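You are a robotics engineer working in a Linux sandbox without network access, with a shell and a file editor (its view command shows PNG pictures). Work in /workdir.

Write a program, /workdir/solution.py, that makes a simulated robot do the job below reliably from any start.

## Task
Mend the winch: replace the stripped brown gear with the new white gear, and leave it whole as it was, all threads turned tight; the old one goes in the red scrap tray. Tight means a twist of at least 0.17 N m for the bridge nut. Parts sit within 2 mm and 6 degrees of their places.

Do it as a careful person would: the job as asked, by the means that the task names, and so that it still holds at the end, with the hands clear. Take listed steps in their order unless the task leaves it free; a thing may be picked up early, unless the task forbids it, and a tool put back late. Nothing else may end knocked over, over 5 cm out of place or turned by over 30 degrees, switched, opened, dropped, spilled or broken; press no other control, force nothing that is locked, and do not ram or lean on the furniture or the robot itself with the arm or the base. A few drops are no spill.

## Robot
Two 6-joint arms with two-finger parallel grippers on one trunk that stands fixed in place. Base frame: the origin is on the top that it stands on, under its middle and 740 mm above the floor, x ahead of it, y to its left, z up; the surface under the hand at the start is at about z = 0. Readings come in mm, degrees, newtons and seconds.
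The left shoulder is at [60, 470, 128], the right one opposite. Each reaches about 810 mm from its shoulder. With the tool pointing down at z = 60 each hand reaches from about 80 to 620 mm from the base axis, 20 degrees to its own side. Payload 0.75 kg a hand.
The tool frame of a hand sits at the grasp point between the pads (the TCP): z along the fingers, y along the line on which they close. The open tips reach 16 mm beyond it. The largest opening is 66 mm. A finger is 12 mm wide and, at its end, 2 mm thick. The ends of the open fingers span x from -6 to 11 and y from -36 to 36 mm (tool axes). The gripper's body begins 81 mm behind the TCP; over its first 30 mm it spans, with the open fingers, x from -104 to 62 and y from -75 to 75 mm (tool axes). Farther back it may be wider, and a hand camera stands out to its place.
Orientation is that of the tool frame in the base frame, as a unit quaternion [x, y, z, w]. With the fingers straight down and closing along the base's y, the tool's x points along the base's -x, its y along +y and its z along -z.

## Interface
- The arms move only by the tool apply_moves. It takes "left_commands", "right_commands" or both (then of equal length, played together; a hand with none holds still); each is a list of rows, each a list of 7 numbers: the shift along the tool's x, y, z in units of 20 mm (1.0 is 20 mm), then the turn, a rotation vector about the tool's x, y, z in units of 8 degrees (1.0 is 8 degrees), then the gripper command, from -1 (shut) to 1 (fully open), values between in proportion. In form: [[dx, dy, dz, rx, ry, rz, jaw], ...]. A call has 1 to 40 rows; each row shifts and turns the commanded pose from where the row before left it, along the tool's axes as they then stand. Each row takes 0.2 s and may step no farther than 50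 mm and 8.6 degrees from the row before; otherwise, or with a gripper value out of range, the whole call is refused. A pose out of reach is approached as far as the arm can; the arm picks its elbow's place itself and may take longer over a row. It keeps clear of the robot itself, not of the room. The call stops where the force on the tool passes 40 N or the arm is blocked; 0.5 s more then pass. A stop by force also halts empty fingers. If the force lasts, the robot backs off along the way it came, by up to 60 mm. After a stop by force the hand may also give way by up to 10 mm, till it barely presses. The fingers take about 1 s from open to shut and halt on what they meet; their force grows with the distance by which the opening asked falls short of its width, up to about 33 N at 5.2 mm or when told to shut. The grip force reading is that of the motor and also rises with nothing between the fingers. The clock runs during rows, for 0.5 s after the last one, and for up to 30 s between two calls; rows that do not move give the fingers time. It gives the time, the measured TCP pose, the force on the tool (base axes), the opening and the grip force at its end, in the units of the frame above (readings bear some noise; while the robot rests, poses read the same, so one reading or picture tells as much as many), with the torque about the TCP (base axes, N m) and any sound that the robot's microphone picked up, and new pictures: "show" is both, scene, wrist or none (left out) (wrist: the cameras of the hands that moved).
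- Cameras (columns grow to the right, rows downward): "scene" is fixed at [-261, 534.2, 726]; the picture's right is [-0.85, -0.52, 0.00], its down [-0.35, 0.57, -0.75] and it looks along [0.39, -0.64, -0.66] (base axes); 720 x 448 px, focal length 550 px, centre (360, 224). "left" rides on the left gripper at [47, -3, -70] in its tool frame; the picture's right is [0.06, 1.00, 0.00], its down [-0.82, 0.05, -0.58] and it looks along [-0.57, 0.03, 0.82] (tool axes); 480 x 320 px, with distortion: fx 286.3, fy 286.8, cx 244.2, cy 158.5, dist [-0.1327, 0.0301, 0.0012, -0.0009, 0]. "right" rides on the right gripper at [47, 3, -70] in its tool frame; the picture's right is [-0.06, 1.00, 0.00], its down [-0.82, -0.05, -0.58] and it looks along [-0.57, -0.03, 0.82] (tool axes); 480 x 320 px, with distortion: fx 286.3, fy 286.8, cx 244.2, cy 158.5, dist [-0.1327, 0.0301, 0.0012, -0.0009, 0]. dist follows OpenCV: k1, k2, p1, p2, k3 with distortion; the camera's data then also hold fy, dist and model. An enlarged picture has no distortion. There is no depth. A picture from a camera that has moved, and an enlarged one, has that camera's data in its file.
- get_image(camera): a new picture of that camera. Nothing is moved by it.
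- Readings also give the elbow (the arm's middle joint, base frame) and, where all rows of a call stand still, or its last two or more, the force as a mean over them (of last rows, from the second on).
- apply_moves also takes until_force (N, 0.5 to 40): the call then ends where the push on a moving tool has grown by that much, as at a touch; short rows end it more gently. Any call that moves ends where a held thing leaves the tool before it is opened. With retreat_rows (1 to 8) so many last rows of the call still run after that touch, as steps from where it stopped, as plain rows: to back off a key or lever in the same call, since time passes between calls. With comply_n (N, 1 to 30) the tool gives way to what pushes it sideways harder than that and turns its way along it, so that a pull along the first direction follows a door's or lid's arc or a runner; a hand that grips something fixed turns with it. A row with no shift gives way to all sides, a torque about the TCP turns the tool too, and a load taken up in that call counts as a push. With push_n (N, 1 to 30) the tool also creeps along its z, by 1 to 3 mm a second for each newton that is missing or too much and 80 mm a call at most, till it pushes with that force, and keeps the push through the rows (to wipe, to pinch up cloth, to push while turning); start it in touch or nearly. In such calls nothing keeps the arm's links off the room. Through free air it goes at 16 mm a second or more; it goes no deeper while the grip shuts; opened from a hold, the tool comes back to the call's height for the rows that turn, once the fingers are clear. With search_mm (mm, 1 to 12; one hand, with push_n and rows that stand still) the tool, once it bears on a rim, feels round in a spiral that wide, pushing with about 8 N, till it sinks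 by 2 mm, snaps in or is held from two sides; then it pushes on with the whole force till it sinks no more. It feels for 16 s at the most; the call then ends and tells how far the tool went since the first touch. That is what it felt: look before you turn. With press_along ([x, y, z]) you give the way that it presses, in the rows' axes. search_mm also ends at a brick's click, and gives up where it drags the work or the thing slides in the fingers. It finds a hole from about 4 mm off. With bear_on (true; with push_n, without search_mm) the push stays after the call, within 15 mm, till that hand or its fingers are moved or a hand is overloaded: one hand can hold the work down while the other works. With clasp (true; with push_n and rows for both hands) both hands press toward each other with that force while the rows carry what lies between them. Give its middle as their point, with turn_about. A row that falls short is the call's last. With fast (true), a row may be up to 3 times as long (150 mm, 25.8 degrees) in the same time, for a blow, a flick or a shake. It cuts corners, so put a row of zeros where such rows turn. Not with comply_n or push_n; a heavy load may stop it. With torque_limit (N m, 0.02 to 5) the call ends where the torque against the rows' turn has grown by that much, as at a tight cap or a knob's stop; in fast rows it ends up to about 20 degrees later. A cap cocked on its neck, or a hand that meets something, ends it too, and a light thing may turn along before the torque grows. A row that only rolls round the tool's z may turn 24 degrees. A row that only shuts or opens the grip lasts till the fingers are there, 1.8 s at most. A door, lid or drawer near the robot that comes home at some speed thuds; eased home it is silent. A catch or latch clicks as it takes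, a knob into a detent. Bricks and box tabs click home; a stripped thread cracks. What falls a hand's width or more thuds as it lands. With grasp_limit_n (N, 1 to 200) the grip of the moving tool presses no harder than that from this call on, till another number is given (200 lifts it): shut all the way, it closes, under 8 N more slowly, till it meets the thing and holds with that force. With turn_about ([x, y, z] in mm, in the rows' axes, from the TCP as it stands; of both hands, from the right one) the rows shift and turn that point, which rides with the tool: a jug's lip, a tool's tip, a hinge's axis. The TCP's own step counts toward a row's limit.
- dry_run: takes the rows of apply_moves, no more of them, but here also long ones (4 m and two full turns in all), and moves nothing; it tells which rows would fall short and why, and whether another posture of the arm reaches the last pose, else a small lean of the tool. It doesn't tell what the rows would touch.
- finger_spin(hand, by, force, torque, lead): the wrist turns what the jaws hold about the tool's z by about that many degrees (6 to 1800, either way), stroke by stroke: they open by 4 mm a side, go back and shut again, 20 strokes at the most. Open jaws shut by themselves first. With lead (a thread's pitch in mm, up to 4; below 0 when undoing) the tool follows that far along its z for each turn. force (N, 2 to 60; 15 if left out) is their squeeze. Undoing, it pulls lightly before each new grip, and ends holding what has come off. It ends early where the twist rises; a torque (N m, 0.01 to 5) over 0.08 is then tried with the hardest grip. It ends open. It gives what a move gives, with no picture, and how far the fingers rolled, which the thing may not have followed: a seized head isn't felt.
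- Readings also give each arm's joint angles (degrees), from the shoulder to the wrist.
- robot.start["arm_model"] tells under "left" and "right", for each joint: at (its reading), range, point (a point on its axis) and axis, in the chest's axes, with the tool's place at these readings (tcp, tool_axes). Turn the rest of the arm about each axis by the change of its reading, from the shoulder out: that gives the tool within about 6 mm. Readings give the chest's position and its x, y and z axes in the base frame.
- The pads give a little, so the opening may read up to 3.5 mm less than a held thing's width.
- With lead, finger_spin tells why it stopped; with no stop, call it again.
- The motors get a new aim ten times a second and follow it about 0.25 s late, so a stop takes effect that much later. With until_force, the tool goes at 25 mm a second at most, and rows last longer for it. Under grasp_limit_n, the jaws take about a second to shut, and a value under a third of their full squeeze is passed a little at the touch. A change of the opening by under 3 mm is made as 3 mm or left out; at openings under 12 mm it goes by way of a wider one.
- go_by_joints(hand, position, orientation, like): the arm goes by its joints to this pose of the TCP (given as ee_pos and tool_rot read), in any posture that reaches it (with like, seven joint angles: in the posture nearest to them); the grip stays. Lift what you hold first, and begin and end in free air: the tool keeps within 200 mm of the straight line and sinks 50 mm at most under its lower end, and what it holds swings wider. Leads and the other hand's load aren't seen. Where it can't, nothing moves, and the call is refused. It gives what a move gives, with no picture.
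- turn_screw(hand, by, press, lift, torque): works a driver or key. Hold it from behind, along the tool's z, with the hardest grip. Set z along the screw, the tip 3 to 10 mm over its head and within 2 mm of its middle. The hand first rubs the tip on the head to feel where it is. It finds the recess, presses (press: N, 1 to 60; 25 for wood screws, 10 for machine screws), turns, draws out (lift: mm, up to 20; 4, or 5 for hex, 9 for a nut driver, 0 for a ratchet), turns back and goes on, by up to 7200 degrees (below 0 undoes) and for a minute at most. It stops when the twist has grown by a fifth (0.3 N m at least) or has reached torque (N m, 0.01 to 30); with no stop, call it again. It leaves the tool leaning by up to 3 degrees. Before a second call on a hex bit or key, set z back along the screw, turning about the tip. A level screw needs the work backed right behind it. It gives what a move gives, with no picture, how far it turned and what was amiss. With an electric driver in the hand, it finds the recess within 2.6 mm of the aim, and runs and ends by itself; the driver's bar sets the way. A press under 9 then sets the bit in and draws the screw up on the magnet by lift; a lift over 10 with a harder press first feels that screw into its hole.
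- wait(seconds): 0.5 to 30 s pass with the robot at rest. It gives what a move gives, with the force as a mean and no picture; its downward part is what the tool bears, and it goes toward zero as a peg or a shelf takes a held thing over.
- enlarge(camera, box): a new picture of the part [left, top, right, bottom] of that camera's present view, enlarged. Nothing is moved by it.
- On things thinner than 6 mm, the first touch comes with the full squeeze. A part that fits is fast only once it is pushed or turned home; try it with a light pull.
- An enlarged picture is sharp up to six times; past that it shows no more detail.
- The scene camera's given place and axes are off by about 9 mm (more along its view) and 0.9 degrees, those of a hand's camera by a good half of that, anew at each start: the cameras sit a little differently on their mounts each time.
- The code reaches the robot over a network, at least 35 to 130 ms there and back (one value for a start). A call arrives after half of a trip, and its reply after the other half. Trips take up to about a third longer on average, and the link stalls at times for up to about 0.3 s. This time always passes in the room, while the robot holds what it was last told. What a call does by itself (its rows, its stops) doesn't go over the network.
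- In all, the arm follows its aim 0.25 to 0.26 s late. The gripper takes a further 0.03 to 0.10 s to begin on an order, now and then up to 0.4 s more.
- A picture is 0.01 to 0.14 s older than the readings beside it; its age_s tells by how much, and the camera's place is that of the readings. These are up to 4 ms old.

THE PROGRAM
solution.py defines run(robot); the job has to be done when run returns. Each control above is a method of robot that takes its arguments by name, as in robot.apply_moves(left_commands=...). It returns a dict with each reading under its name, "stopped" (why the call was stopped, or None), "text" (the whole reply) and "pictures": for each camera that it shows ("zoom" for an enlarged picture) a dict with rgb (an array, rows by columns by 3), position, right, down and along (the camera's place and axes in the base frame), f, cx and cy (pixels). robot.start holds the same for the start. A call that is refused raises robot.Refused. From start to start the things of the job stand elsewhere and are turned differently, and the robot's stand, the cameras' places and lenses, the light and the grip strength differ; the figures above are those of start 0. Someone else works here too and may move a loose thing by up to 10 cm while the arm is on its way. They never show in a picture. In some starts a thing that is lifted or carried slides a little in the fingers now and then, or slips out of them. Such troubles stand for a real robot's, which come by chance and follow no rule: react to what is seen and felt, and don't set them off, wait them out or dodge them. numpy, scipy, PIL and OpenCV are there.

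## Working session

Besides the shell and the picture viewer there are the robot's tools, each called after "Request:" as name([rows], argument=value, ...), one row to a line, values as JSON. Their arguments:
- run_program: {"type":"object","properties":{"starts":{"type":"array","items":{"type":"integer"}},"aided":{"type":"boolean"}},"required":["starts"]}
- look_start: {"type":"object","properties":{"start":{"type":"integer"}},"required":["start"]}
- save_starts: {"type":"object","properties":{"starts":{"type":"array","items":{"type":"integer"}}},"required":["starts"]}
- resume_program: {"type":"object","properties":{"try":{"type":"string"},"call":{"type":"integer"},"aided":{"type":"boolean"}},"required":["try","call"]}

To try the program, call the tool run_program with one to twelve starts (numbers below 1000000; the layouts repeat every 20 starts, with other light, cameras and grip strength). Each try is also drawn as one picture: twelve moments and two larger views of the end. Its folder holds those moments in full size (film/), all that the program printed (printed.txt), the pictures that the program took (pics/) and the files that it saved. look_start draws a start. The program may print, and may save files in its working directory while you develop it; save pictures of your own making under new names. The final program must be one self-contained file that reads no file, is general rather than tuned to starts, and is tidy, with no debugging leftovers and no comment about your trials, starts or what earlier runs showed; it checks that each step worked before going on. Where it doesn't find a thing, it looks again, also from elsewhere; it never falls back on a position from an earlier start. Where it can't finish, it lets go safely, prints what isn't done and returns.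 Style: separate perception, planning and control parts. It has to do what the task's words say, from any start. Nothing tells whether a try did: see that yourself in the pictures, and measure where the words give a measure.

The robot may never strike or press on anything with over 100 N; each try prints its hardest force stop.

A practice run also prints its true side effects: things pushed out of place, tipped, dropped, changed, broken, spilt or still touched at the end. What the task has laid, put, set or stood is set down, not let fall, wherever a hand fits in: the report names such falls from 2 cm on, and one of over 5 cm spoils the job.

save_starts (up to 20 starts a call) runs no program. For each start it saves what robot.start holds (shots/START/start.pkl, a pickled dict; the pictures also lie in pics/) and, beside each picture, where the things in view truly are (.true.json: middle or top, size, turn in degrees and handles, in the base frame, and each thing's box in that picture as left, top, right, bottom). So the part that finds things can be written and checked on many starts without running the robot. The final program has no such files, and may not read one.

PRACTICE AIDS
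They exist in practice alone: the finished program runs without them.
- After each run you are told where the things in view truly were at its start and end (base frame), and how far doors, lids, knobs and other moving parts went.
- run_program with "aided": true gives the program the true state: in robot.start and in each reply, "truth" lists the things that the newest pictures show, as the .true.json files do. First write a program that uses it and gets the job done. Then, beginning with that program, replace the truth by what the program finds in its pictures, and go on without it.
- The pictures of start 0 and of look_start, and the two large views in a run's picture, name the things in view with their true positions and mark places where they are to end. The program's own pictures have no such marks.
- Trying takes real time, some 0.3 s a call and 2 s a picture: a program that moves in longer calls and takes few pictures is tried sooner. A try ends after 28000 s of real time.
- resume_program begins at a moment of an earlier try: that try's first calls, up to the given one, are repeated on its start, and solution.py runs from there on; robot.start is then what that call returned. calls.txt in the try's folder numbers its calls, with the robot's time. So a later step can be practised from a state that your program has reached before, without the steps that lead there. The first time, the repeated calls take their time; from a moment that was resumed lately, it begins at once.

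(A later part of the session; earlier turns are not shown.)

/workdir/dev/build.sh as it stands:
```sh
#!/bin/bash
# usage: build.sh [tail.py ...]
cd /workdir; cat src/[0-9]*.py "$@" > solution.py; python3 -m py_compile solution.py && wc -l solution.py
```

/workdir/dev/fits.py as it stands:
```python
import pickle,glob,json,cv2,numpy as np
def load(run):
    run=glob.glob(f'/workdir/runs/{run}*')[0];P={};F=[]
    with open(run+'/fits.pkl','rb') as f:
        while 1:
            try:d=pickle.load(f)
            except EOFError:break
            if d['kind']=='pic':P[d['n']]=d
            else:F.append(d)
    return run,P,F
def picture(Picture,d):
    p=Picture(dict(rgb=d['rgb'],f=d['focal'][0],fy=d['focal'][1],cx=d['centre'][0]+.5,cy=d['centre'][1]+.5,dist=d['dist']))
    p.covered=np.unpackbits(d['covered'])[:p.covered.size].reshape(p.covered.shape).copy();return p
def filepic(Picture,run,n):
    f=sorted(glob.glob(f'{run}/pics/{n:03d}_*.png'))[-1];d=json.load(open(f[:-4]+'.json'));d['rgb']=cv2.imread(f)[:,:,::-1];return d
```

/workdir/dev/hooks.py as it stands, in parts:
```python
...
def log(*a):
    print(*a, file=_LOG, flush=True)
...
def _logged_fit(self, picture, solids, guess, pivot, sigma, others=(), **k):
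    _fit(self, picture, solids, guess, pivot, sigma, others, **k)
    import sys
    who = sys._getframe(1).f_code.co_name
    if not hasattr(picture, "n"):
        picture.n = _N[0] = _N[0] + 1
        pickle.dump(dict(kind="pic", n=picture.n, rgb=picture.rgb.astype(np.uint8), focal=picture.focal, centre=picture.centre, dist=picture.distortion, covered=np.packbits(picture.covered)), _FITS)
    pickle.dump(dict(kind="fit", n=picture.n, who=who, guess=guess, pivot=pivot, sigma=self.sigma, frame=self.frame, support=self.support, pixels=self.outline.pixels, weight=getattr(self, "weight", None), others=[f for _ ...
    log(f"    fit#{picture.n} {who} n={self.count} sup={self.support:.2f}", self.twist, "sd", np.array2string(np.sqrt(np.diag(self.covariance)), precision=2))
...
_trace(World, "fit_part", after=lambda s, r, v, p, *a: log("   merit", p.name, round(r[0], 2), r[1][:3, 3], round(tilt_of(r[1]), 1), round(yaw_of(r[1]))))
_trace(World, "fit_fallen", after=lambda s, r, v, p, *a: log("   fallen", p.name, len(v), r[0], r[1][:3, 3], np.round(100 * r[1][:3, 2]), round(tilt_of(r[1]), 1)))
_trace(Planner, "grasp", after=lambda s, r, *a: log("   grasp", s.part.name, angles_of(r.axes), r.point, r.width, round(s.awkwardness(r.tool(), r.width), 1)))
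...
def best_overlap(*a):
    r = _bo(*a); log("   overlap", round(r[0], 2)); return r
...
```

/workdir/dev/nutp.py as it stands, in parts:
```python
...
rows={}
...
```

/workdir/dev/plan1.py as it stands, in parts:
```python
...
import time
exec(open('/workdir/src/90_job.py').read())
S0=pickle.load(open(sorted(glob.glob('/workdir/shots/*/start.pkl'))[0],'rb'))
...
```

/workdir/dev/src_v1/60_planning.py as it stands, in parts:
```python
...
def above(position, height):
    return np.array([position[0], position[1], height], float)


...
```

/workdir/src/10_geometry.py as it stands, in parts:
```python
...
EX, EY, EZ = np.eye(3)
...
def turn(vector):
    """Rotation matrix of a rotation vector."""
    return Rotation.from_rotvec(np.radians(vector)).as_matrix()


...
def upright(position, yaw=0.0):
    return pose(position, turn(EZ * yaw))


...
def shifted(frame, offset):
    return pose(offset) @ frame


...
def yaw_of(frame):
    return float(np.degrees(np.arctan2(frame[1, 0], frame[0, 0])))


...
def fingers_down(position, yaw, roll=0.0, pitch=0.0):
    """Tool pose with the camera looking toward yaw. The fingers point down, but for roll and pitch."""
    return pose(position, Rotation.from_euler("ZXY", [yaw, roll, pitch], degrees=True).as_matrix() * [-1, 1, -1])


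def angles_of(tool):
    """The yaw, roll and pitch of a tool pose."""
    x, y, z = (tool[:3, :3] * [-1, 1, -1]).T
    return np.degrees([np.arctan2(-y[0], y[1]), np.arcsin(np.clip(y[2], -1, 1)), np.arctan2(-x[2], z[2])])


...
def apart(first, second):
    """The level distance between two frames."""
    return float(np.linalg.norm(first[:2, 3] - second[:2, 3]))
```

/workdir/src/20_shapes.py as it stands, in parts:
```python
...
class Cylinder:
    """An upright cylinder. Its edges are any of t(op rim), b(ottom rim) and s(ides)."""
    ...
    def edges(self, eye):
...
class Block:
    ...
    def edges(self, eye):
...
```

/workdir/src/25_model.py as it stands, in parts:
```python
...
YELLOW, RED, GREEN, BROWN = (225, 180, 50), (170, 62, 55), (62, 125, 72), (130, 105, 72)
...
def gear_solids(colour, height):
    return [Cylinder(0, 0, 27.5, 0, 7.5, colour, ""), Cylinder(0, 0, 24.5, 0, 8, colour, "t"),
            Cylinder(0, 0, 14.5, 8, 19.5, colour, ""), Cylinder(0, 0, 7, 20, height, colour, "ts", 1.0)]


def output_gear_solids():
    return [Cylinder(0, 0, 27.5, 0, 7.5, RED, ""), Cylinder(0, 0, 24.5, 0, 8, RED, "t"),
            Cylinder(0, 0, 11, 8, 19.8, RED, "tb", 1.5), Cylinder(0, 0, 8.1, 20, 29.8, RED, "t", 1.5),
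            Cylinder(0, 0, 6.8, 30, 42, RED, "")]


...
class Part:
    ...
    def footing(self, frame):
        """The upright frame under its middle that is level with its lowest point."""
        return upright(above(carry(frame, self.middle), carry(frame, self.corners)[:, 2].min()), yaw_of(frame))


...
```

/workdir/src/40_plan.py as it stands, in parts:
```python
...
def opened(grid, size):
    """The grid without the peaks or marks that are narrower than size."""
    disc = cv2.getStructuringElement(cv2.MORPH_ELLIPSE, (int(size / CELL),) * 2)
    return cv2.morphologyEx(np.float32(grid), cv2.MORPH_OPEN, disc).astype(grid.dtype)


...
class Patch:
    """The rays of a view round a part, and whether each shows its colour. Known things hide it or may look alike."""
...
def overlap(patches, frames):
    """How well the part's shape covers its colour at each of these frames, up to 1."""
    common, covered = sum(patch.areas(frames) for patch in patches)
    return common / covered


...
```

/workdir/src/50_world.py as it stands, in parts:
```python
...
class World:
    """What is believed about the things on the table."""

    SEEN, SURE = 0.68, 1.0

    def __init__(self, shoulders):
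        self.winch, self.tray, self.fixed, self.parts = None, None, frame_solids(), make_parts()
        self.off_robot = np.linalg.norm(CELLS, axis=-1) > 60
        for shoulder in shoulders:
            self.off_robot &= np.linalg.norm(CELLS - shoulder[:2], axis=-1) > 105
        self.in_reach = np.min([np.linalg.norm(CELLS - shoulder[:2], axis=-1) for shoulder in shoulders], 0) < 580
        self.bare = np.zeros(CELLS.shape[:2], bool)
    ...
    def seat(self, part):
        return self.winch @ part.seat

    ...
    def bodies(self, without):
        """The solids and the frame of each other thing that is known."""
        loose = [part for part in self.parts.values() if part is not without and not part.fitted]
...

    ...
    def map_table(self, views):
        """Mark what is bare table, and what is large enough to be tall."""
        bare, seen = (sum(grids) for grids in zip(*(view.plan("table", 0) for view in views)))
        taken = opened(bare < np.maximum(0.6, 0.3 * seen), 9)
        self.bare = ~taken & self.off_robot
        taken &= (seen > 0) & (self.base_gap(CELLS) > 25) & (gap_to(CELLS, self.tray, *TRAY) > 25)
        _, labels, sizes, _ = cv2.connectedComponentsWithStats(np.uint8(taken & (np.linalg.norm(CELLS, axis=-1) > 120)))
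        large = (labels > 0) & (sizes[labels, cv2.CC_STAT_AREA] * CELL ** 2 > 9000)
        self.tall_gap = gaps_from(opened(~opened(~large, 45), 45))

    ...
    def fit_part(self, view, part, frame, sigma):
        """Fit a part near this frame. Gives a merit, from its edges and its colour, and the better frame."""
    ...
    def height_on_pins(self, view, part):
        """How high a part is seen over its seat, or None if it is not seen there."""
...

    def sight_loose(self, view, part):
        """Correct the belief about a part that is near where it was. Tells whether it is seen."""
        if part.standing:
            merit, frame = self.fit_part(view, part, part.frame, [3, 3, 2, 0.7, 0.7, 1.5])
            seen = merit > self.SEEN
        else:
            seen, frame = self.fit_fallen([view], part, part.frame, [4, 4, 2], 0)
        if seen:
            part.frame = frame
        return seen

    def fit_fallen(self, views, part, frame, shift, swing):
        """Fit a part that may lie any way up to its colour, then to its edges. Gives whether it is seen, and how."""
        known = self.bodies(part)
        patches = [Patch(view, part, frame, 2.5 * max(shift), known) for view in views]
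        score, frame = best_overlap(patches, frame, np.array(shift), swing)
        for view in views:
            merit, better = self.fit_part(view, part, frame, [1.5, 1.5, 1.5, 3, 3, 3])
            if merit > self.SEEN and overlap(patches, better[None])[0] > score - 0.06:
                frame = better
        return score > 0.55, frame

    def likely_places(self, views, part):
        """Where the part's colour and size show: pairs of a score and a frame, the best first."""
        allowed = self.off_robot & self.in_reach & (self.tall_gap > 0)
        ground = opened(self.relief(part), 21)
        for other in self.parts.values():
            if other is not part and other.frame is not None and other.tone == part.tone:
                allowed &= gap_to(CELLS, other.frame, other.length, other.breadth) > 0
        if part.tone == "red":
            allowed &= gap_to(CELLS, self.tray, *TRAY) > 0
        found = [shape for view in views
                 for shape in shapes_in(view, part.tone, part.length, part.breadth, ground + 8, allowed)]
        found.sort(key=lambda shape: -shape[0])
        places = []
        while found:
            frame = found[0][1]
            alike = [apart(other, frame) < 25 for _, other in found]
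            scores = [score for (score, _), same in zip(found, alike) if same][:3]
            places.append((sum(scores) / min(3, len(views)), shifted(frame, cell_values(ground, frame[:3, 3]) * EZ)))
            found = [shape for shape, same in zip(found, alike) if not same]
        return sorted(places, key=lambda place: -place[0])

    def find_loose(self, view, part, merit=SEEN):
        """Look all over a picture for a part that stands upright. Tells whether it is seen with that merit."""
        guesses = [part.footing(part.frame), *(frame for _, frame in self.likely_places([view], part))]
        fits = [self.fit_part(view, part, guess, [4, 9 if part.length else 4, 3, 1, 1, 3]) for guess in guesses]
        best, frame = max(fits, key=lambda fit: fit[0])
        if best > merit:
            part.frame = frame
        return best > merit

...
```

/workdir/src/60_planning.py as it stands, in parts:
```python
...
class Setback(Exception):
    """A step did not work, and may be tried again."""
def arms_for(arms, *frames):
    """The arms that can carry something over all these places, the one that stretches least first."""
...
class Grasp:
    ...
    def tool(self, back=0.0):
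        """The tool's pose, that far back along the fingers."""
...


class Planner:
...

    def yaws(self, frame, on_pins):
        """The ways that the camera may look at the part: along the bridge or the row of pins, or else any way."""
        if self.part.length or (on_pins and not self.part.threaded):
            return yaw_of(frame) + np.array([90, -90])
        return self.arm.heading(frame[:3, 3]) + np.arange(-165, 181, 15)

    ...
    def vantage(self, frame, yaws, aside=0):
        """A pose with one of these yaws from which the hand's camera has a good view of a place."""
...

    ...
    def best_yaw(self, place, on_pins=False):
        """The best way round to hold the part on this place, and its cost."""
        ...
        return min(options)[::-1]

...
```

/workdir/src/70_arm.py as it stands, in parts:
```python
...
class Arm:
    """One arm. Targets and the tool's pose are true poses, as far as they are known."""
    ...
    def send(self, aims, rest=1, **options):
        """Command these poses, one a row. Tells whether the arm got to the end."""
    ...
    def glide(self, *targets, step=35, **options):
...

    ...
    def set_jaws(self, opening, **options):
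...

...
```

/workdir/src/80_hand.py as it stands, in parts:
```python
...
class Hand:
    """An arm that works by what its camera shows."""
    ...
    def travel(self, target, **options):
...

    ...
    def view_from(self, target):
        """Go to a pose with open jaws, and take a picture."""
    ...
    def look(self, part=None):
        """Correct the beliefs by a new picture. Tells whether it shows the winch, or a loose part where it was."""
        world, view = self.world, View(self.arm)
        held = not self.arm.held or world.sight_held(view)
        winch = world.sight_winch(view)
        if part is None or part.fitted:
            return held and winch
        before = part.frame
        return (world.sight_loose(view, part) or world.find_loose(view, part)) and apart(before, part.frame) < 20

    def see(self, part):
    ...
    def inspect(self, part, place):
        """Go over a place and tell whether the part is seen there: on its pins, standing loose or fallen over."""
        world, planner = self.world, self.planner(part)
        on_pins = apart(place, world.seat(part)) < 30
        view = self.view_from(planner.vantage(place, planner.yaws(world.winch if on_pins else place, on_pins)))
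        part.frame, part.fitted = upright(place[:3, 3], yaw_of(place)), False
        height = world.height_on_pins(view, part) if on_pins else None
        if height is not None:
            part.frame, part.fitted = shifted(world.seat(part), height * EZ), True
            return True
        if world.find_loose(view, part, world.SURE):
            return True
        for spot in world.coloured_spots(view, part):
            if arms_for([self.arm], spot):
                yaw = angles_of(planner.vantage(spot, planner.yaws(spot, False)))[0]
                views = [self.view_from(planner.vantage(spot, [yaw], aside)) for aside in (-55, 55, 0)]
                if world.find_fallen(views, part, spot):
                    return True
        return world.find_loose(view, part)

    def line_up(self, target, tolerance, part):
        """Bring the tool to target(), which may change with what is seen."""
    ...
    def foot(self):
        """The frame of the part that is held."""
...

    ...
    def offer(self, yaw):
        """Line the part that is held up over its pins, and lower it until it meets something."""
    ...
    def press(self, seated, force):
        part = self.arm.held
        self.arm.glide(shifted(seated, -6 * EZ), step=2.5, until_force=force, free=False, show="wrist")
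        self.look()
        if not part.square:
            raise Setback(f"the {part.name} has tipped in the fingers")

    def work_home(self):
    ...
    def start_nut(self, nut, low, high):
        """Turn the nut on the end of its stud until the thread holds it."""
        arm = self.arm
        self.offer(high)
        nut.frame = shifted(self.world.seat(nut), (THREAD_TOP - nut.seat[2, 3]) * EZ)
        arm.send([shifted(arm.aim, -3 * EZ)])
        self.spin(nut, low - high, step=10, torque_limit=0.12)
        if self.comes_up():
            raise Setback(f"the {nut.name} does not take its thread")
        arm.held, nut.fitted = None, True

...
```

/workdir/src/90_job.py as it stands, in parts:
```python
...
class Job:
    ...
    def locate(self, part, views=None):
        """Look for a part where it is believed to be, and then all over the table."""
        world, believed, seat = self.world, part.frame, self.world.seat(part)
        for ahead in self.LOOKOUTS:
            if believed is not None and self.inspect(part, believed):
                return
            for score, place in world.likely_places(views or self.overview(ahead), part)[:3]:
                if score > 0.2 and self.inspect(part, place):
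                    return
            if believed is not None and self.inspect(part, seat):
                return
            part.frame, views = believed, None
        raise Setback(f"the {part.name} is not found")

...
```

View /workdir/pics/m.png

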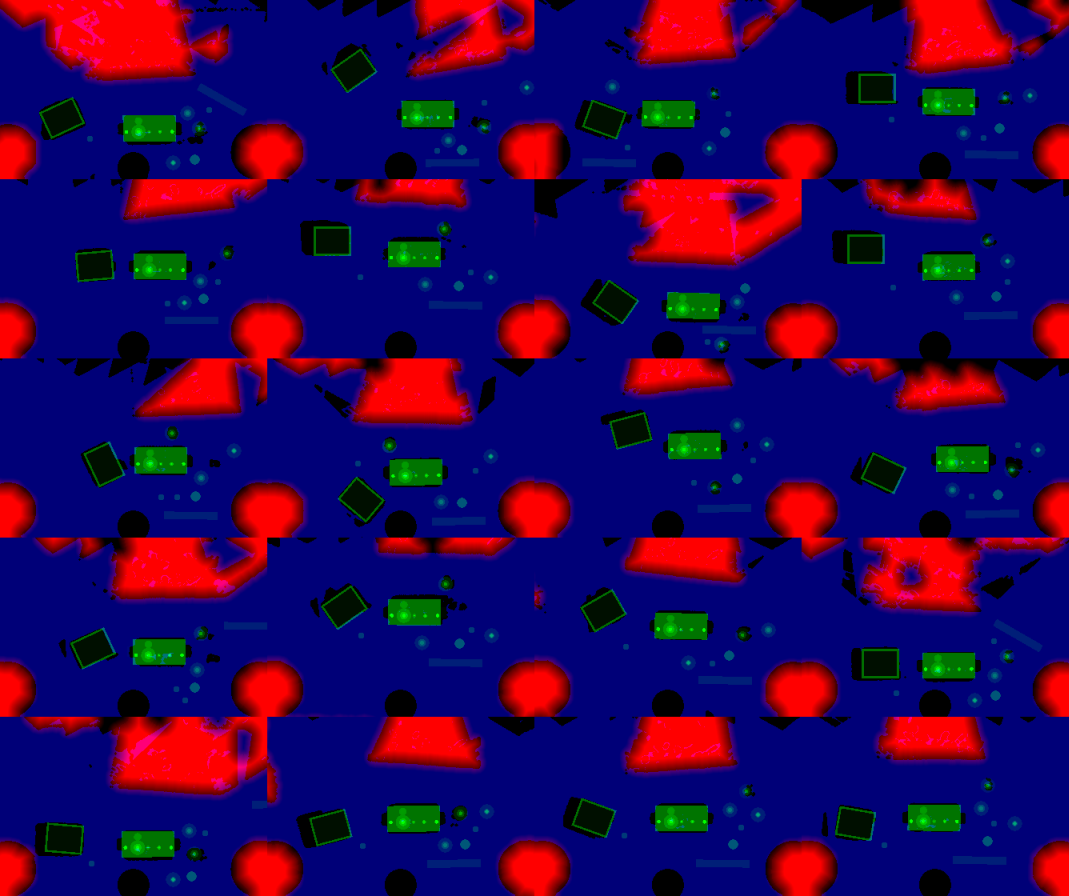

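```bash
cd /workdir; ls -la runs/*/fits.pkl | awk '{print $9, int($5/1e6)}' | tail -8 | tr '\n' ' '; cat >> dev/nutp.py <<'E'
print()
G={}
for x in rows['nut']:
    if x[5]<5:G.setdefault((x[1],int(round(x[2]/30)*30)%360),[]).append(x)
for k,v in sorted(G.items()):print(k,len(v),np.mean([x[3] for x in v],0),np.std([x[3] for x in v],0),'after',np.mean([x[4] for x in v],0),'tilt',np.mean([x[5] for x in v]).round(1),'fail',sum(x[7] for x in v),'drop',np.mean([x[9] for x in v]).round(1))
E
python3 dev/nutp.py 026 028 029 | sed -n '/^$/,$p'; awk '/== screw_on far nut/,/== offer/' runs/029_start113/log.txt | head -64 | tail -38 | cut -c1-170
```

```text
runs/023_start73/fits.pkl 0 runs/023_start85/fits.pkl 0 runs/024_start45/fits.pkl 0 runs/024_start73/fits.pkl 0 runs/024_start85/fits.pkl 0 runs/028_start113/fits.pkl 30 runs/028_start121/fits.pkl 29 runs/029_start121/fits.pkl 6 
('l', 60) 15 [ 0.1 -0.3] [0.5 0.6] after [0. 0.] tilt 1.1 fail 0 drop 5.3
('r', 120) 3 [-0.9 -1. ] [0.4 0.6] after [1.2 0.1] tilt 1.7 fail 1 drop 5.7
('r', 180) 31 [-0.9  0. ] [0.7 0.7] after [0.1 0.1] tilt 1.5 fail 5 drop 5.5
('r', 210) 4 [-0.6 -0.3] [0.5 0.5] after [0. 0.] tilt 1.8 fail 0 drop 5.8
    fit#140 sight_winch n=16 sup=0.94 [ 0.6 -0.7 -0.2 -0.1 -0.2 -0.1] sd [2.   1.91 1.73 0.7  0.67 0.62]
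== start_nut far nut  
== offer 
== screw_on far nut
   grasp far nut [44.  0.  0.] [0.  0.  5.5] 25 0.2
== take_hold 
  [1006] r tool [ 252.2 -284.6  151.5] tilt [ 0.2 -0.3] yaw 44.2 lag [ 1.1  0.2 -0.6 -0.2  0.2  0.1] F [5.9 5.4 1. ] M [-0.07 -0.02  0.09] w 47.1 0.0 
  [1008] r tool [ 251.3 -285.1  149.5] tilt [ 0.2 -0.2] yaw 44.1 lag [-0.2  0.5  1.  -0.1 -0.1  0.4] F [-0.2 -0.4  0.9] M [-0.12 -0.05  0.12] w 47.1 0.0 
    fit#150 sight_winch n=262 sup=0.82 [ 0.6 -0.3 -0.2  0.1  0.   0.2] sd [0.9  0.98 0.9  0.26 0.19 0.26]
    fit#150 fit_part n=89 sup=0.96 [-0.3 -0.1 -0.2 -0.   0.2 -0. ] sd [0.23 0.5  1.26 0.64 0.65 1.5 ]
   merit far nut 1.28 [ 279.8 -258.2   -4.8] 0.5 116
  [1011] r tool [ 281.  -258.4   63.2] tilt [ 0.2 -0.1] yaw 43.6 lag [ 2.1 -0.2  2.5  0.3 -0.2 -0.3] F [1.6 0.7 3.3] M [-0.14  0.02 -0.07] w 47.1 0.1 
    fit#151 sight_winch n=71 sup=0.89 [-0.3 -1.3  1.2  0.2  0.2  0.2] sd [0.95 0.81 1.54 0.49 0.39 0.36]
    fit#151 fit_part n=87 sup=0.84 [ 0.4  1.   2.4  0.3  0.1 -0. ] sd [0.16 0.23 0.6  0.6  0.6  1.5 ]
   merit far nut 1.16 [ 278.7 -258.3   -2.4] 0.8 116
  [1012] r tool [ 279.6 -258.4   37.4] tilt [-0.1 -0.1] yaw 44.3 lag [ 0.3  2.2  2.9  0.1 -0.2  0.8] F [0.5 1.3 4.1] M [-0.1   0.13  0.04] w 47.1 0.0 
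    fit#152 sight_winch n=28 sup=0.89 [-1.  -1.6  0.3  0.  -0.5  0.1] sd [1.37 1.38 1.58 0.65 0.47 0.6 ]
    fit#152 fit_part n=88 sup=0.91 [-0.2  0.1  0.7  0.3  0.1 -0. ] sd [0.14 0.23 0.42 0.55 0.58 1.5 ]
   merit far nut 1.23 [ 278.8 -258.4   -1.7] 1.0 116
  [1014] r tool [ 279.  -258.    20.4] tilt [0.  0.2] yaw 43.6 lag [ 1.9  1.3  2.5  0.1 -0.1  0.1] F [1.2 0.2 3.4] M [-0.13  0.02  0.07] w 47.1 0.1 
   miss [-0.2 -0.4  0.2]
      TRUTH bridge nut1 [275.0, -259.0, 8.0] -93.0 0
  [1016] r tool [ 279.2 -258.4   19.8] tilt [-0.2  0.1] yaw 43.6 lag [ 2.1  0.9  1.9 -0.1 -0.2  0.1] F [1.8 0.9 4. ] M [0.03 0.12 0.06] w 23.3 32.8 
== lift far nut
      TRUTH bridge nut1 [275.0, -259.0, 19.0] -93.0 0
  [1018] r tool [ 279.6 -258.1   31.5] tilt [-0.3  0.4] yaw 43.3 lag [-2.5 -3.3 -5.5 -1.1  0.9 -0.1] F [ 0.1  0.1 -5.6] M [ 0.13 -0.12  0.03] w 23.3 33.0 
    fit#153 <genexpr> n=51 sup=0.73 [ 0.3 -0.1  0.  -0.  -0.   0. ] sd [0.26 0.13 0.38 0.29 0.29 0.5 ]
    fit#153 <genexpr> n=51 sup=0.75 [ 0.1 -0.1  0.3 -0.2 -1.2  0. ] sd [0.4  0.15 0.56 0.85 1.03 1.  ]
    fit#153 sight_winch n=19 sup=0.95 [ 1.  -0.4 -0.3 -0.1 -0.1  0. ] sd [1.8  1.76 1.7  0.71 0.61 0.62]
== start_nut far nut  
== offer 
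== screw_on far nut
   grasp far nut [43.9  0.   0. ] [0.  0.  5.5] 25 0.2
== take_hold 
  [1052] r tool [ 249.4 -287.7  152.4] tilt [ 0.2 -0.3] yaw 43.6 lag [ 1.3  0.5  0.5 -0.4  0.  -0.3] F [5.8 4.7 1.8] M [-0.09 -0.08  0.05] w 46.9 0.1 
  [1054] r tool [ 248.  -289.2  149.3] tilt [0.2 0. ] yaw 43.6 lag [-0.2  1.7  0.9 -0.1  0.3 -0.1] F [2.3 5.9 1. ] M [-0.09 -0.07 -0.09] w 46.9 0.1 
    fit#161 sight_winch n=258 sup=0.81 [ 0.5  0.1 -0.3  0.1  0.2  0.1] sd [0.94 1.03 0.95 0.26 0.19 0.27]
    fit#161 fit_part n=90 sup=0.97 [-0.1  0.2 -1.  -0.2 -0.  -0. ] sd [0.39 0.39 1.26 0.64 0.64 1.5 ]
```

```bash
cd /workdir; python3 - <<'E'
def sub(path, old, new):
    s=open(path).read(); assert s.count(old)==1,(path,old[:50],s.count(old)); open(path,'w').write(s.replace(old,new))
w='src/50_world.py'
sub(w,'SEEN, SURE = 0.68, 1.0','SEEN, FOUND, SURE = 0.68, 0.78, 1.0')
sub(w,'opened(~opened(~large, 45), 45)','opened(~opened(~large, 105), 45)')
s=open(w).read()
a=s.index('    def sight_loose'); b=s.index('    def likely_places'); c=s.index('    def find_loose')
s=s[:a]+'''    def fit_fallen(self, views, part, frame, shift, swing):
        """Fit a part that may lie any way up to its colour, then to its edges. Gives a merit and the better frame."""
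        known = self.bodies(part)
        patches = [Patch(view, part, frame, 2.5 * max(shift), known) for view in views]
        score, frame = best_overlap(patches, frame, np.array(shift), swing)
        merits = [score + 0.15]
        for view in views:
            merit, better = self.fit_part(view, part, frame, [1.5, 1.5, 1.5, 3, 3, 3])
            if merit > self.SEEN and overlap(patches, better[None])[0] > score - 0.06:
                merits, frame = merits + [merit - 0.1], better
        return max(merits), frame

    def sight_loose(self, view, part):
        """Correct the belief about a loose part. Tells whether it is seen near where it was."""
        before = part.frame
        if part.standing:
            merit, frame = self.fit_part(view, part, before, [3, 3, 2, 0.7, 0.7, 1.5])
        else:
            merit, frame = self.fit_fallen([view], part, before, [4, 4, 2], 0)
        if merit < self.SEEN:
            merit, frame = self.find_standing(view, part, before)
            if merit < self.FOUND:
                return False
        part.frame = frame
        return apart(before, frame) < 20

'''+s[b:c]+'''    def find_standing(self, view, part, place):
        """Look at a place and all over a picture for a part that stands upright. Gives a merit and a frame."""
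        guesses = [part.footing(place), *(frame for _, frame in self.likely_places([view], part))]
        fits = [self.fit_part(view, part, guess, [4, 9 if part.length else 4, 3, 1, 1, 3]) for guess in guesses]
        return max(fits, key=lambda fit: fit[0])

    def coloured_spots(self, view, part):
        """The likely places at which no known thing explains the part's colour."""
        known = self.bodies(part)
        return [frame for _, frame in self.likely_places([view], part)
                if Patch(view, part, frame, 0, known).wanted.sum() > 40]

    def find_fallen(self, views, part, spot):
        """Look in several views for a part that lies any way up near a spot. Gives a merit and a frame."""
        swing = 12 if part.length else 90
        merit, frame = self.fit_fallen(views, part, shifted(spot, part.height / 4 * EZ), [12, 12, 12], swing)
        return merit, frame
'''
open(w,'w').write(s)
sub('src/25_model.py','Cylinder(0, 0, 24.5, 0, 8, colour, "t")','Cylinder(0, 0, 24.5, 0, 8, colour)')
sub('src/25_model.py','Cylinder(0, 0, 24.5, 0, 8, RED, "t")','Cylinder(0, 0, 24.5, 0, 8, RED)')
h='src/80_hand.py'
sub(h,'''        if part is None or part.fitted:
            return held and winch
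        before = part.frame
        return (world.sight_loose(view, part) or world.find_loose(view, part)) and apart(before, part.frame) < 20
''','''        return held and winch if part is None or part.fitted else world.sight_loose(view, part)
''')
sub(h,'''        part.frame, part.fitted = upright(place[:3, 3], yaw_of(place)), False
        height = world.height_on_pins(view, part) if on_pins else None
        if height is not None:
            part.frame, part.fitted = shifted(world.seat(part), height * EZ), True
            return True
        if world.find_loose(view, part, world.SURE):
            return True
        for spot in world.coloured_spots(view, part):
            if arms_for([self.arm], spot):
                yaw = angles_of(planner.vantage(spot, planner.yaws(spot, False)))[0]
                views = [self.view_from(planner.vantage(spot, [yaw], aside)) for aside in (-55, 55, 0)]
                if world.find_fallen(views, part, spot):
                    return True
        return world.find_loose(view, part)
''','''        height = world.height_on_pins(view, part) if on_pins else None
        part.fitted = height is not None
        if part.fitted:
            part.frame = shifted(world.seat(part), height * EZ)
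            return True
        best = world.find_standing(view, part, place)
        for spot in world.coloured_spots(view, part):
            if best[0] < world.SURE and arms_for([self.arm], spot):
                yaw = angles_of(planner.vantage(spot, planner.yaws(spot)))[0]
                views = [self.view_from(planner.vantage(spot, [yaw], aside)) for aside in (-55, 55, 0)]
                best = max(best, world.find_fallen(views, part, spot), key=lambda fit: fit[0])
        if best[0] > world.FOUND:
            part.frame = best[1]
        return best[0] > world.FOUND
''')
sub(h,'''        part = self.arm.held
        self.arm.glide(shifted(seated, -6 * EZ), step=2.5, until_force=force, free=False, show="wrist")
        self.look()
        if not part.square:
            raise Setback(f"the {part.name} has tipped in the fingers")
''','''        self.arm.glide(shifted(seated, -6 * EZ), step=2.5, until_force=force, free=False, show="wrist")
        self.look()
''')
sub(h,'''        self.offer(high)
''','''        self.offer(high)
        if not nut.square:
            raise Setback(f"the {nut.name} has tipped in the fingers")
''')
sub('src/60_planning.py','def yaws(self, frame, on_pins):','def yaws(self, frame, on_pins=False):')
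sub('src/90_job.py','''            part.frame, views = believed, None
''','''            views = None
''')
k='dev/hooks.py'
sub(k,'rgb=picture.rgb.astype(np.uint8), focal=picture.focal, centre=picture.centre, dist=picture.distortion, covered=np.packbits(picture.covered)), _FITS)','jpg=cv2.imencode(".jpg", picture.rgb.astype(np.uint8), [cv2.IMWRITE_JPEG_QUALITY, 95, cv2.IMWRITE_JPEG_SAMPLING_FACTOR, cv2.IMWRITE_JPEG_SAMPLING_FACTOR_444])[1], focal=picture.focal, centre=picture.centre, dist=picture.distortion, covered=np.packbits(picture.covered)), _FITS)')
sub(k,'len(v), r[0], r[1][:3, 3]','len(v), round(r[0], 2), r[1][:3, 3]')
sub('dev/fits.py',"if d['kind']=='pic':P[d['n']]=d","if d['kind']=='pic':\n                P[d['n']]=d\n                if 'jpg' in d:d['rgb']=cv2.imdecode(d['jpg'],1)")
E
cat > dev/t_drop.py <<'E'


# ---------------------------------------------------------------- test: drop each part once on purpose
_RNG = np.random.default_rng(); _DROPPED = set(); _DROPS = None
_set_down = Hand.set_down
def _dropping_set_down(self, place):
    arm = self.arm; part = arm.held
    if part.name not in _DROPPED and (_DROPS is None or part.name in _DROPS):
        _DROPPED.add(part.name)
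        planner = self.planner(part); yaw = planner.best_yaw(place)[0]
        p = arm.tool[:3, 3] + _RNG.uniform(0.45, 1) * (place[:3, 3] - arm.tool[:3, 3])
        lean = (_RNG.uniform(-25, 25), _RNG.choice([-45, 35])) if not part.length else (0, _RNG.uniform(-10, 10))
        log("DROP", part.name, p, lean)
        self.travel(fingers_down(above(p, 150), yaw, *lean))
        arm.set_jaws(66)
        arm.held_width = 99
        arm.send([], rest=4)
    return _set_down(self, place)
Hand.set_down = _dropping_set_down
_send = Arm.send
def _quiet_send(self, *a, **k):
    try: return _send(self, *a, **k)
    except Setback:
        self.robot.get_image(camera="scene"); raise
Arm.send = _quiet_send
E
cat > dev/t_bias.py <<'E'


# ---------------------------------------------------------------- test: what the camera says of a nut on its thread
_spin = Hand.spin
def _seen_spin(self, nut, angle, **k):
    arm = self.arm
    if arm.held is None and angle < -100 and nut.frame[2, 3] > 84: _bias(self, nut, "on")
    r = _spin(self, nut, angle, **k)
    if arm.held is None and angle > 100 and nut.frame[2, 3] > 84: _bias(self, nut, "off")
    return r
def _bias(self, nut, tag):
    arm = self.arm; keep = nut.in_hand, nut.gripped
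    arm.held, nut.fitted = nut, False
    self.look()
    y = np.radians(angles_of(arm.tool)[0]); d = (self.foot()[:3, 3] - nut.frame[:3, 3])
    log("   BIAS", tag, nut.name, arm.side, round(np.degrees(y)), np.array2string(turn(-EZ * np.degrees(y)) @ d, precision=2))
    arm.held, nut.fitted = None, True; nut.in_hand, nut.gripped = keep
Hand.spin = _seen_spin
E
dev/build.sh dev/hooks.py dev/t_bias.py dev/t_drop.py
```

```text
2023 solution.py
```

Request:
run_program(starts=[113,121,123], aided=true)

```text
start 113: the program ran to its end; ended at 1819 s after 766 calls; force stops 1, the hardest at 46 N; side effects: none; picture: runs/030_start113/film.png
truly, at the start (base frame, mm): white gear middle [452.0, -165.0, 20.0], turned -132.0 degrees; green gear middle [335.0, -50.0, 56.0], turned -90.0 degrees; red gear middle [335.0, -90.0, 72.0], turned -90.0 degrees; bearing bridge middle [335.0, -50.0, 76.0], turned -90.0 degrees; winch drum middle [335.0, -90.0, 92.0], turned -90.0 degrees; bridge nut middle [335.0, 36.0, 87.0], turned -90.0 degrees; bridge nut middle [335.0, -136.0, 87.0], turned -90.0 degrees; stripped brown gear middle [335.0, -10.0, 51.0], turned -90.0 degrees; scrap tray top [366.0, 213.0, 4.0], turned -54.0 degrees; red scrap tray middle [366.0, 213.0, 14.0], turned -54.0 degrees; leaflet middle [652.0, -124.0, 133.0], turned -91.0 degrees
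truly, at the end (base frame, mm): 
Setback: the drum slipped out of the fingers
Setback: the far nut slipped out of the fingers
Setback: the near nut slipped out of the fingers
Setback: the bridge slipped out of the fingers
Setback: the bridge slipped out of the fingers
Setback: the red gear slipped out of the fingers
Setback: the green gear slipped out of the fingers
Setback: the right arm does not get there
Setback: the fingers do not close on the green gear
Setback: the right arm does not get there
Setback: the near nut does not take its thread
Setback: the near nut does not take its thread
Setback: the near nut does not take its thread
Setback: the near nut does not take its thread
Setback: the near nut does not take its thread
Setback: the near nut does not take its thread
Setback: the near nut does not take its thread
Setback: the near nut does not take its thread
Setback: the near nut does not take its thread
Setback: the near nut does not take its thread
Setback: the near nut does not take its thread
Setback: the near nut does not take its thread
Stopped: the step with the near nut does not work
Not done: screw on the near nut, screw on the far nut, put on the drum

start 121: the program ran to its end; ended at 952 s after 351 calls; force stops 0; side effects: winch drum on the floor; picture: runs/030_start121/film.png
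truly, at the start (base frame, mm): white gear middle [150.0, -312.0, 20.0], turned -54.0 degrees; green gear middle [185.0, -100.0, 56.0], turned -90.0 degrees; red gear middle [185.0, -140.0, 72.0], turned -90.0 degrees; bearing bridge middle [185.0, -100.0, 76.0], turned -90.0 degrees; winch drum middle [185.0, -140.0, 92.0], turned -90.0 degrees; bridge nut middle [185.0, -14.0, 87.0], turned -90.0 degrees; bridge nut middle [185.0, -186.0, 87.0], turned -90.0 degrees; stripped brown gear middle [185.0, -60.0, 51.0], turned -90.0 degrees; scrap tray top [360.0, 175.0, 4.0], turned -55.0 degrees; leaflet middle [453.0, -182.0, 133.0], turned -80.0 degrees; red scrap tray middle [360.0, 175.0, 14.0], turned -55.0 degrees
truly, at the end (base frame, mm): white gear middle [150.0, -312.0, 20.0], turned -54.0 degrees; green gear middle [185.0, -100.0, 56.0], turned -90.0 degrees; red gear middle [185.0, -140.0, 72.0], turned -90.0 degrees; bearing bridge middle [185.0, -100.0, 76.0], turned -90.0 degrees; bridge nut middle [185.0, -14.0, 87.0], turned -90.0 degrees; bridge nut middle [185.0, -186.0, 87.0], turned -90.0 degrees; stripped brown gear middle [185.0, -60.0, 51.0], turned -90.0 degrees; scrap tray top [360.0, 175.0, 4.0], turned -55.0 degrees; leaflet middle [453.0, -182.0, 133.0], turned -80.0 degrees; red scrap tray middle [360.0, 175.0, 14.0], turned -55.0 degrees
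Setback: the drum slipped out of the fingers
Setback: the drum is not found
Setback: the drum is not found
Setback: the drum is not found
Setback: the drum is not found
Setback: the drum is not found
Setback: the drum is not found
Setback: the drum is not found
Setback: the drum is not found
Setback: the drum is not found
Setback: the drum is not found
Setback: the drum is not found
Stopped: the step with the drum does not work
Not done: take off the drum, take off the far nut, take off the near nut, take off the bridge, take off the red gear, take off the green gear, scrap the brown gear, put on the white gear, put on the green gear, put on the red gear, put on the bridge, screw on the near nut, screw on the far nut, put on the drum

start 123: the program ran to its end; ended at 441 s after 182 calls; force stops 0; side effects: none; picture: runs/030_start123/film.png
truly, at the start (base frame, mm): white gear middle [265.0, -263.0, 20.0], turned 177.0 degrees; green gear middle [235.0, -50.0, 56.0], turned -90.0 degrees; red gear middle [235.0, -90.0, 72.0], turned -90.0 degrees; bearing bridge middle [235.0, -50.0, 76.0], turned -90.0 degrees; winch drum middle [235.0, -90.0, 92.0], turned -90.0 degrees; bridge nut middle [235.0, 36.0, 87.0], turned -90.0 degrees; bridge nut middle [235.0, -136.0, 87.0], turned -90.0 degrees; stripped brown gear middle [235.0, -10.0, 51.0], turned -90.0 degrees; scrap tray top [293.0, 222.0, 4.0], turned -90.0 degrees; leaflet middle [461.0, -85.0, 133.0], turned -83.0 degrees; red scrap tray middle [293.0, 222.0, 14.0], turned -90.0 degrees
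truly, at the end (base frame, mm): white gear middle [265.0, -263.0, 20.0], turned 177.0 degrees; green gear middle [235.0, -50.0, 56.0], turned -88.0 degrees; red gear middle [235.0, -90.0, 72.0], turned -90.0 degrees; bearing bridge middle [235.0, -50.0, 76.0], turned -90.0 degrees; winch drum middle [152.0, -245.0, 11.0], turned -13.0 degrees; bridge nut middle [235.0, 36.0, 87.0], turned -90.0 degrees; bridge nut middle [176.0, -67.0, 13.0], turned -16.0 degrees; stripped brown gear middle [235.0, -10.0, 51.0], turned -90.0 degrees; scrap tray top [293.0, 222.0, 4.0], turned -90.0 degrees; red scrap tray middle [293.0, 222.0, 14.0], turned -90.0 degrees
Setback: the drum slipped out of the fingers
Setback: the far nut slipped out of the fingers
Setback: the far nut is not seen where it should be
Setback: the far nut is not seen where it should be
Setback: the far nut is not seen where it should be
Setback: the far nut is not seen where it should be
Setback: the far nut is not seen where it should be
Setback: the far nut is not seen where it should be
Setback: the far nut is not seen where it should be
Setback: the far nut is not seen where it should be
Setback: the far nut is not seen where it should be
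Setback: the far nut is not seen where it should be
Setback: the right arm does not get there
Stopped: the step with the far nut does not work
Not done: take off the far nut, take off the near nut, take off the bridge, take off the red gear, take off the green gear, scrap the brown gear, put on the white gear, put on the green gear, put on the red gear, put on the bridge, screw on the near nut, screw on the far nut, put on the drum
```

```bash
cd /workdir; cat > dev/dr.sh <<'E'
#!/bin/bash
grep -E "^DROP|SETBACK|fallen|   grasp|^== (inspect|overview)|TRUTH|BIAS|^Traceback" runs/$1*/log.txt | awk '/TRUTH/{t=$0;next} {if(t!="" && ($0 !~ /SETBACK .*slipped/)){print t};t="";print}' | cut -c1-130
E
chmod +x dev/dr.sh; dev/dr.sh 030_start113 | head -90
```

```text
      TRUTH leaflet [652.0, -124.0, 133.0] -91.0 0
== overview 
== inspect white gear 
   grasp drum [89.9  0.   0. ] [0 0 8] 38 0.9
      TRUTH winch drum [335.0, -90.0, 115.0] -89.0 0
DROP drum [ 252.5 -182.    29. ] (24.925347470897144, np.int64(-45))
SETBACK the drum slipped out of the fingers
== inspect drum 
== overview 
== inspect drum 
   grasp drum [79.6  0.   0. ] [0 0 8] 38 0.2
      TRUTH bridge nut1 [335.0, -136.0, 92.0] 155.0 0
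   BIAS off far nut right 170 [0.48 0.21 0.19]
      TRUTH bridge nut1 [335.0, -136.0, 93.0] 35.0 0
   BIAS off far nut right 170 [ 1.11  0.45 -0.68]
      TRUTH bridge nut1 [335.0, -136.0, 93.0] -85.0 0
   BIAS off far nut right 170 [ 1.3   0.09 -1.07]
      TRUTH bridge nut1 [335.0, -136.0, 94.0] 155.0 3
   BIAS off far nut right 170 [ 0.26  0.42 -0.38]
      TRUTH bridge nut1 [336.0, -141.0, 114.0] 155.0 4
DROP far nut [ 305.3 -201.4   62.1] (17.479738167415157, np.int64(-45))
SETBACK the far nut slipped out of the fingers
== inspect far nut 
   grasp far nut [65.7  0.   0. ] [0.  0.  5.5] 25 1.7
      TRUTH bridge nut0 [335.0, 36.0, 92.0] 137.0 0
   BIAS off near nut left 62 [ 0.22 -0.07 -0.94]
      TRUTH bridge nut0 [335.0, 36.0, 93.0] 17.0 0
   BIAS off near nut left 62 [ 0.11 -0.05 -0.7 ]
      TRUTH bridge nut0 [335.0, 36.0, 93.0] -103.0 0
   BIAS off near nut left 62 [ 0.23 -0.02 -0.9 ]
      TRUTH bridge nut0 [335.0, 36.0, 94.0] 137.0 1
   BIAS off near nut left 62 [ 0.18  0.21 -1.26]
      TRUTH bridge nut0 [334.0, 40.0, 116.0] 137.0 1
DROP near nut [283.6 122.2  32.5] (-9.970986845841374, np.int64(35))
SETBACK the near nut slipped out of the fingers
== inspect near nut 
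   fallen near nut 3 0.51 [350.6  48.9  17.4] [  4.  -6. 100.] 4.3
   fallen near nut 3 0.41 [369.6 131.   26.8] [  5.  98. -22.] 102.4
== overview 
== inspect near nut 
   grasp near nut [-61.4   0.    0. ] [0.  0.  5.5] 25 0.1
      TRUTH bridge nut0 [262.0, 155.0, 8.0] 77.0 179
   grasp bridge [89.9  0.   0. ] [0.  0.  1.5] 30 0.9
DROP bridge [ 207.8 -163.3   33.5] (0, -3.264896040149141)
SETBACK the bridge slipped out of the fingers
== inspect bridge 
   grasp bridge [88.5  0.   0. ] [0.  0.  1.5] 30 0.5
SETBACK the bridge slipped out of the fingers
== inspect bridge 
   grasp bridge [82.1  0.   0. ] [0.  0.  1.5] 30 0.3
   grasp red gear [89.9  0.   0. ] [ 0  0 11] 22 0.9
DROP red gear [ 278.8 -276.8   25.4] (-6.324181718234367, np.int64(-45))
SETBACK the red gear slipped out of the fingers
== inspect red gear 
   grasp red gear [32.5  0.   0. ] [ 0  0 11] 22 0.1
   grasp green gear [89.9  0.   0. ] [ 0  0 23] 14 0.9
SETBACK the green gear slipped out of the fingers
== inspect green gear 
   grasp green gear [89.9  0.   0. ] [ 0  0 23] 14 0.9
DROP green gear [276.  -77.7  51.3] (18.334472659979994, np.int64(35))
SETBACK the right arm does not get there
== inspect green gear 
   grasp green gear [86.1  0.   0. ] [ 0  0 23] 14 0.2
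SETBACK the fingers do not close on the green gear
== inspect green gear 
   fallen green gear 3 1.06 [  76.3 -229.6    0.6] [ 19. -15.  97.] 14.1
   grasp green gear [56.2 14.1 -0.8] [ 0  0 23] 14 0.3
   fallen green gear 1 1.07 [  77.7 -230.6    0.8] [ 19. -15.  97.] 14.1
   fallen green gear 1 1.02 [  76.3 -231.9   -0. ] [ 19. -11.  98.] 12.7
   fallen green gear 1 1.03 [  76.5 -231.5   -1.8] [17. -9. 98.] 11.0
== overview 
   grasp brown gear [89.9  0.   0. ] [ 0  0 24] 14 0.8
DROP brown gear [260.6  -5.1  60.4] (1.0347030781412627, np.int64(35))
SETBACK the right arm does not get there
== inspect brown gear 
== overview 
   grasp brown gear [102.   0.   0.] [ 0  0 24] 14 0.3
   grasp brown gear [-79.4   0.    0. ] [ 0  0 24] 14 0.0
== overview 
   grasp white gear [82.3  0.   0. ] [ 0  0 24] 14 1.2
   grasp green gear [85.6  0.   0. ] [ 0  0 23] 14 0.2
   grasp red gear [33.7  0.   0. ] [ 0  0 11] 22 0.2
   grasp bridge [90.  0.  0.] [0.  0.  1.5] 30 0.4
   grasp near nut [-57.   0.   0.] [0.  0.  5.5] 25 0.0
SETBACK the near nut does not take its thread
== inspect near nut 
   grasp near nut [-57.   0.   0.] [0.  0.  5.5] 25 1.9
SETBACK the near nut does not take its thread
== inspect near nut 
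   grasp near nut [-57.1   0.    0. ] [0.  0.  5.5] 25 1.7
```

```bash
cd /workdir; awk '/^DROP far nut/,/CHECKPOINT setback/' runs/030_start123/log.txt | tail -5 | cut -c1-150;  awk '/SETBACK the far nut slipped/,/SETBACK the far nut is not/' runs/030_start123/log.txt | grep -v sight_winch | cut -c1-150 | head -60
```

```text
      TRUTH bridge nut1 [176.0, -67.0, 13.0] -16.0 90
  [227] r tool [ 148.8 -173.3  157.4] tilt [45.  -6.9] yaw 77.6 lag [ 0.6  0.3  2.4 -0.5 -0.   0.3] F [1.6 5.4 1. ] M [-0.15 -0.05  0.06] w 66.0 0.0  
  [229] r tool [ 148.7 -173.4  157.3] tilt [45.  -6.9] yaw 77.6 lag [ 0.5  0.2  2.3 -0.5 -0.   0.3] F [1.8 4.8 0.6] M [-0.12  0.01  0.13] w 66.0 0.1 
SETBACK the far nut slipped out of the fingers
CHECKPOINT setback107 call 107 real 194s
SETBACK the far nut slipped out of the fingers
CHECKPOINT setback107 call 107 real 194s
== back_off
== locate far nut
== inspect far nut 
  [232] r tool [ 140.4 -196.9  150. ] tilt [ 0.1 -0.1] yaw 74.0 lag [ 0.7 -2.3  1.8 -0.5  0.1  0.4] F [-1.4 -6.3 -3.4] M [0.17 0.04 0.07] w 66.0 0.1 
   places far nut 1 [(0.71, array([179., -59.])), (0.46, array([233.,  22.])), (0.44, array([287., 163.]))]
    fit#30 fit_part n=90 sup=0.01 [ 1.4 -2.6  0.6  0.1  0.   0. ] sd [1.79 1.95 2.89 1.   1.   3.  ]
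   merit far nut 0.01 [ 151.  -156.2    0.6] 0.1 146
    fit#30 fit_part n=91 sup=0.84 [ 0.8 -3.7 -1.4 -0.3  0.  -0. ] sd [0.46 1.44 1.69 0.94 0.91 3.  ]
   merit far nut 1.06 [179.8 -62.7  -1.4] 0.3 0
    fit#30 fit_part n=34 sup=1.00 [ 1.8  6.   3.7  0.  -0.2  0. ] sd [1.14 2.82 1.57 0.98 0.94 3.  ]
   merit far nut 1.0 [234.8  28.   83.5] 0.2 0
    fit#30 fit_part n=0 sup=0.00 [0. 0. 0. 0. 0. 0.] sd [4. 4. 3. 1. 1. 3.]
   merit far nut 0.0 [287.  163.    3.8] 0.0 0
   places far nut 1 [(0.71, array([179., -59.])), (0.46, array([233.,  22.])), (0.44, array([287., 163.]))]
== take_off far nut
   grasp far nut [13.6  0.   0. ] [0.  0.  5.5] 25 1.9
== take_hold 
  [234] r tool [ 140.7 -196.8  149.4] tilt [-0.  -0.1] yaw 73.9 lag [ 0.9 -2.3  1.3 -0.7  0.1  0.4] F [-1.6 -6.6 -2.2] M [0.11 0.01 0.07] w 47.0 0.1 
  [238] r tool [140.8 -71.4 150.7] tilt [ 0. -0.] yaw 13.6 lag [ 0.7 -2.3  0.3 -0.9  0.   0.2] F [ -1.4 -10.   -2.3] M [0.14 0.   0.08] w 47.0 0.0 
    fit#31 fit_part n=90 sup=0.52 [ 2.2 -1.  -0.3  0.1  0.   0. ] sd [0.67 0.22 1.79 0.67 0.68 1.5 ]
   merit far nut 0.69 [182.  -63.8  -1.8] 0.2 0
  [240] r tool [182.5 -62.8  67.1] tilt [0.2 0. ] yaw 13.5 lag [-0.5  1.4  4.8 -0.1  0.  -0. ] F [-0.4  0.1  3.1] M [-0.12  0.08 -0.13] w 47.0 0.1 
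    fit#32 fit_part n=88 sup=0.49 [-1.1  0.1 -1.6  0.4 -0.   0. ] sd [0.35 0.16 1.17 0.63 0.65 1.5 ]
   merit far nut 0.69 [180.9 -63.7  -3.4] 0.2 0
  [242] r tool [179.5 -63.5  36.3] tilt [-0.  -0.1] yaw 13.6 lag [-4.1  1.7  4.3 -0.2  0.1  0.2] F [-0.2  2.1  3.3] M [-0.09  0.09 -0.13] w 47.0 0.1 
    fit#33 fit_part n=88 sup=0.45 [ 1.   0.7 -0.2  0.5 -0.2  0. ] sd [0.43 0.15 1.15 0.63 0.65 1.5 ]
   merit far nut 0.64 [181.9 -63.1  -3.6] 0.7 0
   places far nut 1 [(0.69, array([269.,  46.])), (0.44, array([179., -65.])), (0.41, array([311., 142.]))]
    fit#33 fit_part n=88 sup=0.45 [ 1.2  0.9 -1.2  0.7 -0.4 -0. ] sd [0.48 0.17 1.33 0.82 0.84 3.  ]
   merit far nut 0.64 [182.1 -62.9  -4.7] 0.8 0
    fit#33 fit_part n=18 sup=0.50 [-1.6  2.2  0.3 -0.  -0.   0. ] sd [2.76 2.21 1.5  0.99 0.98 3.  ]
   merit far nut 0.62 [267.4  48.2  29.3] 0.0 0
    fit#33 fit_part n=88 sup=0.45 [ 2.6  2.1 -2.5  0.8 -0.4  0. ] sd [0.47 0.17 1.28 0.81 0.85 3.  ]
   merit far nut 0.63 [181.6 -62.9  -2.5] 0.9 0
    fit#33 fit_part n=20 sup=0.35 [-2.1 -0.1 -2.3  0.  -0.   0. ] sd [2.66 2.78 1.47 0.99 0.99 3.  ]
   merit far nut 0.52 [308.9 141.9  -2.3] 0.1 0
SETBACK the far nut is not seen where it should be
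```

```bash
cd /workdir; grep -n -E "fit#[0-9]+ fit_part|merit near nut" runs/030_start113/log.txt | awk -F'[# ]+' '/fit#/{n=$3} /merit/{print n, $5}' | tr '\n' ';' | cut -c1-500; echo; grep -B3 -A1 "40 N\|passed" runs/030_start113/log.txt | cut -c1-260 | head; grep -n -B2 "does not get there" runs/030_start113/log.txt | cut -c1-330
```

```text
49 0.0;49 0.56;49 0.46;49 0.0;50 0.67;51 0.37;52 0.59;53 0.53;54 0.4;55 0.37;62 1.3;62 1.31;62 0.64;62 0.26;63 1.23;64 1.13;65 1.22;68 1.21;201 1.29;202 1.23;203 1.23;210 1.23;211 1.3;211 1.3;211 0.58;211 0.31;212 1.29;213 1.2;214 1.21;223 1.2;224 1.29;224 1.29;224 0.5;224 0.47;225 1.29;226 1.26;227 1.23;235 1.24;236 1.3;236 1.3;236 0.0;236 0.57;237 1.29;238 1.18;239 1.21;245 1.24;246 1.29;246 1.3;246 0.64;246 0.62;247 1.3;248 1.25;249 1.21;250 1.23;260 1.2;261 1.31;261 1.31;261 0.56;261 0.33;26

   miss [ 0.3 -0.5 -0.7]
  [659] r tool [337.7 -51.9  79.8] tilt [-0.6 -0.2] yaw 89.4 lag [ 3.1 -1.8 -0.8 -0.7 -0.  -0.3] F [-0.9 -0.8  3.3] M [-0.04  0.13  0.07] w 12.8 33.1 
== lift green gear
  [663] r tool [338.1 -49.9  91.9] tilt [-2.4  0.9] yaw 89.6 lag [ -0.9  -0.6 -56.2  -3.8   2.4   0.4] F [1.5 3.6 3. ] M [ 0.11 -0.01 -0.04] w 5.7 33.1 stopped in row 14 (right hand): the force on the tool passed its limit at 46 N (the readings are from after 
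SETBACK the green gear slipped out of the fingers
837-   rest green gear 1 [236. -95.] 0 [64.9  0.2]
838-DROP green gear [276.  -77.7  51.3] (18.334472659979994, np.int64(35))
839:SETBACK the right arm does not get there
--
994-   rest brown gear 2 [188.   1.] 0 [74.8  0.1]
995-DROP brown gear [260.6  -5.1  60.4] (1.0347030781412627, np.int64(35))
996:SETBACK the right arm does not get there
```

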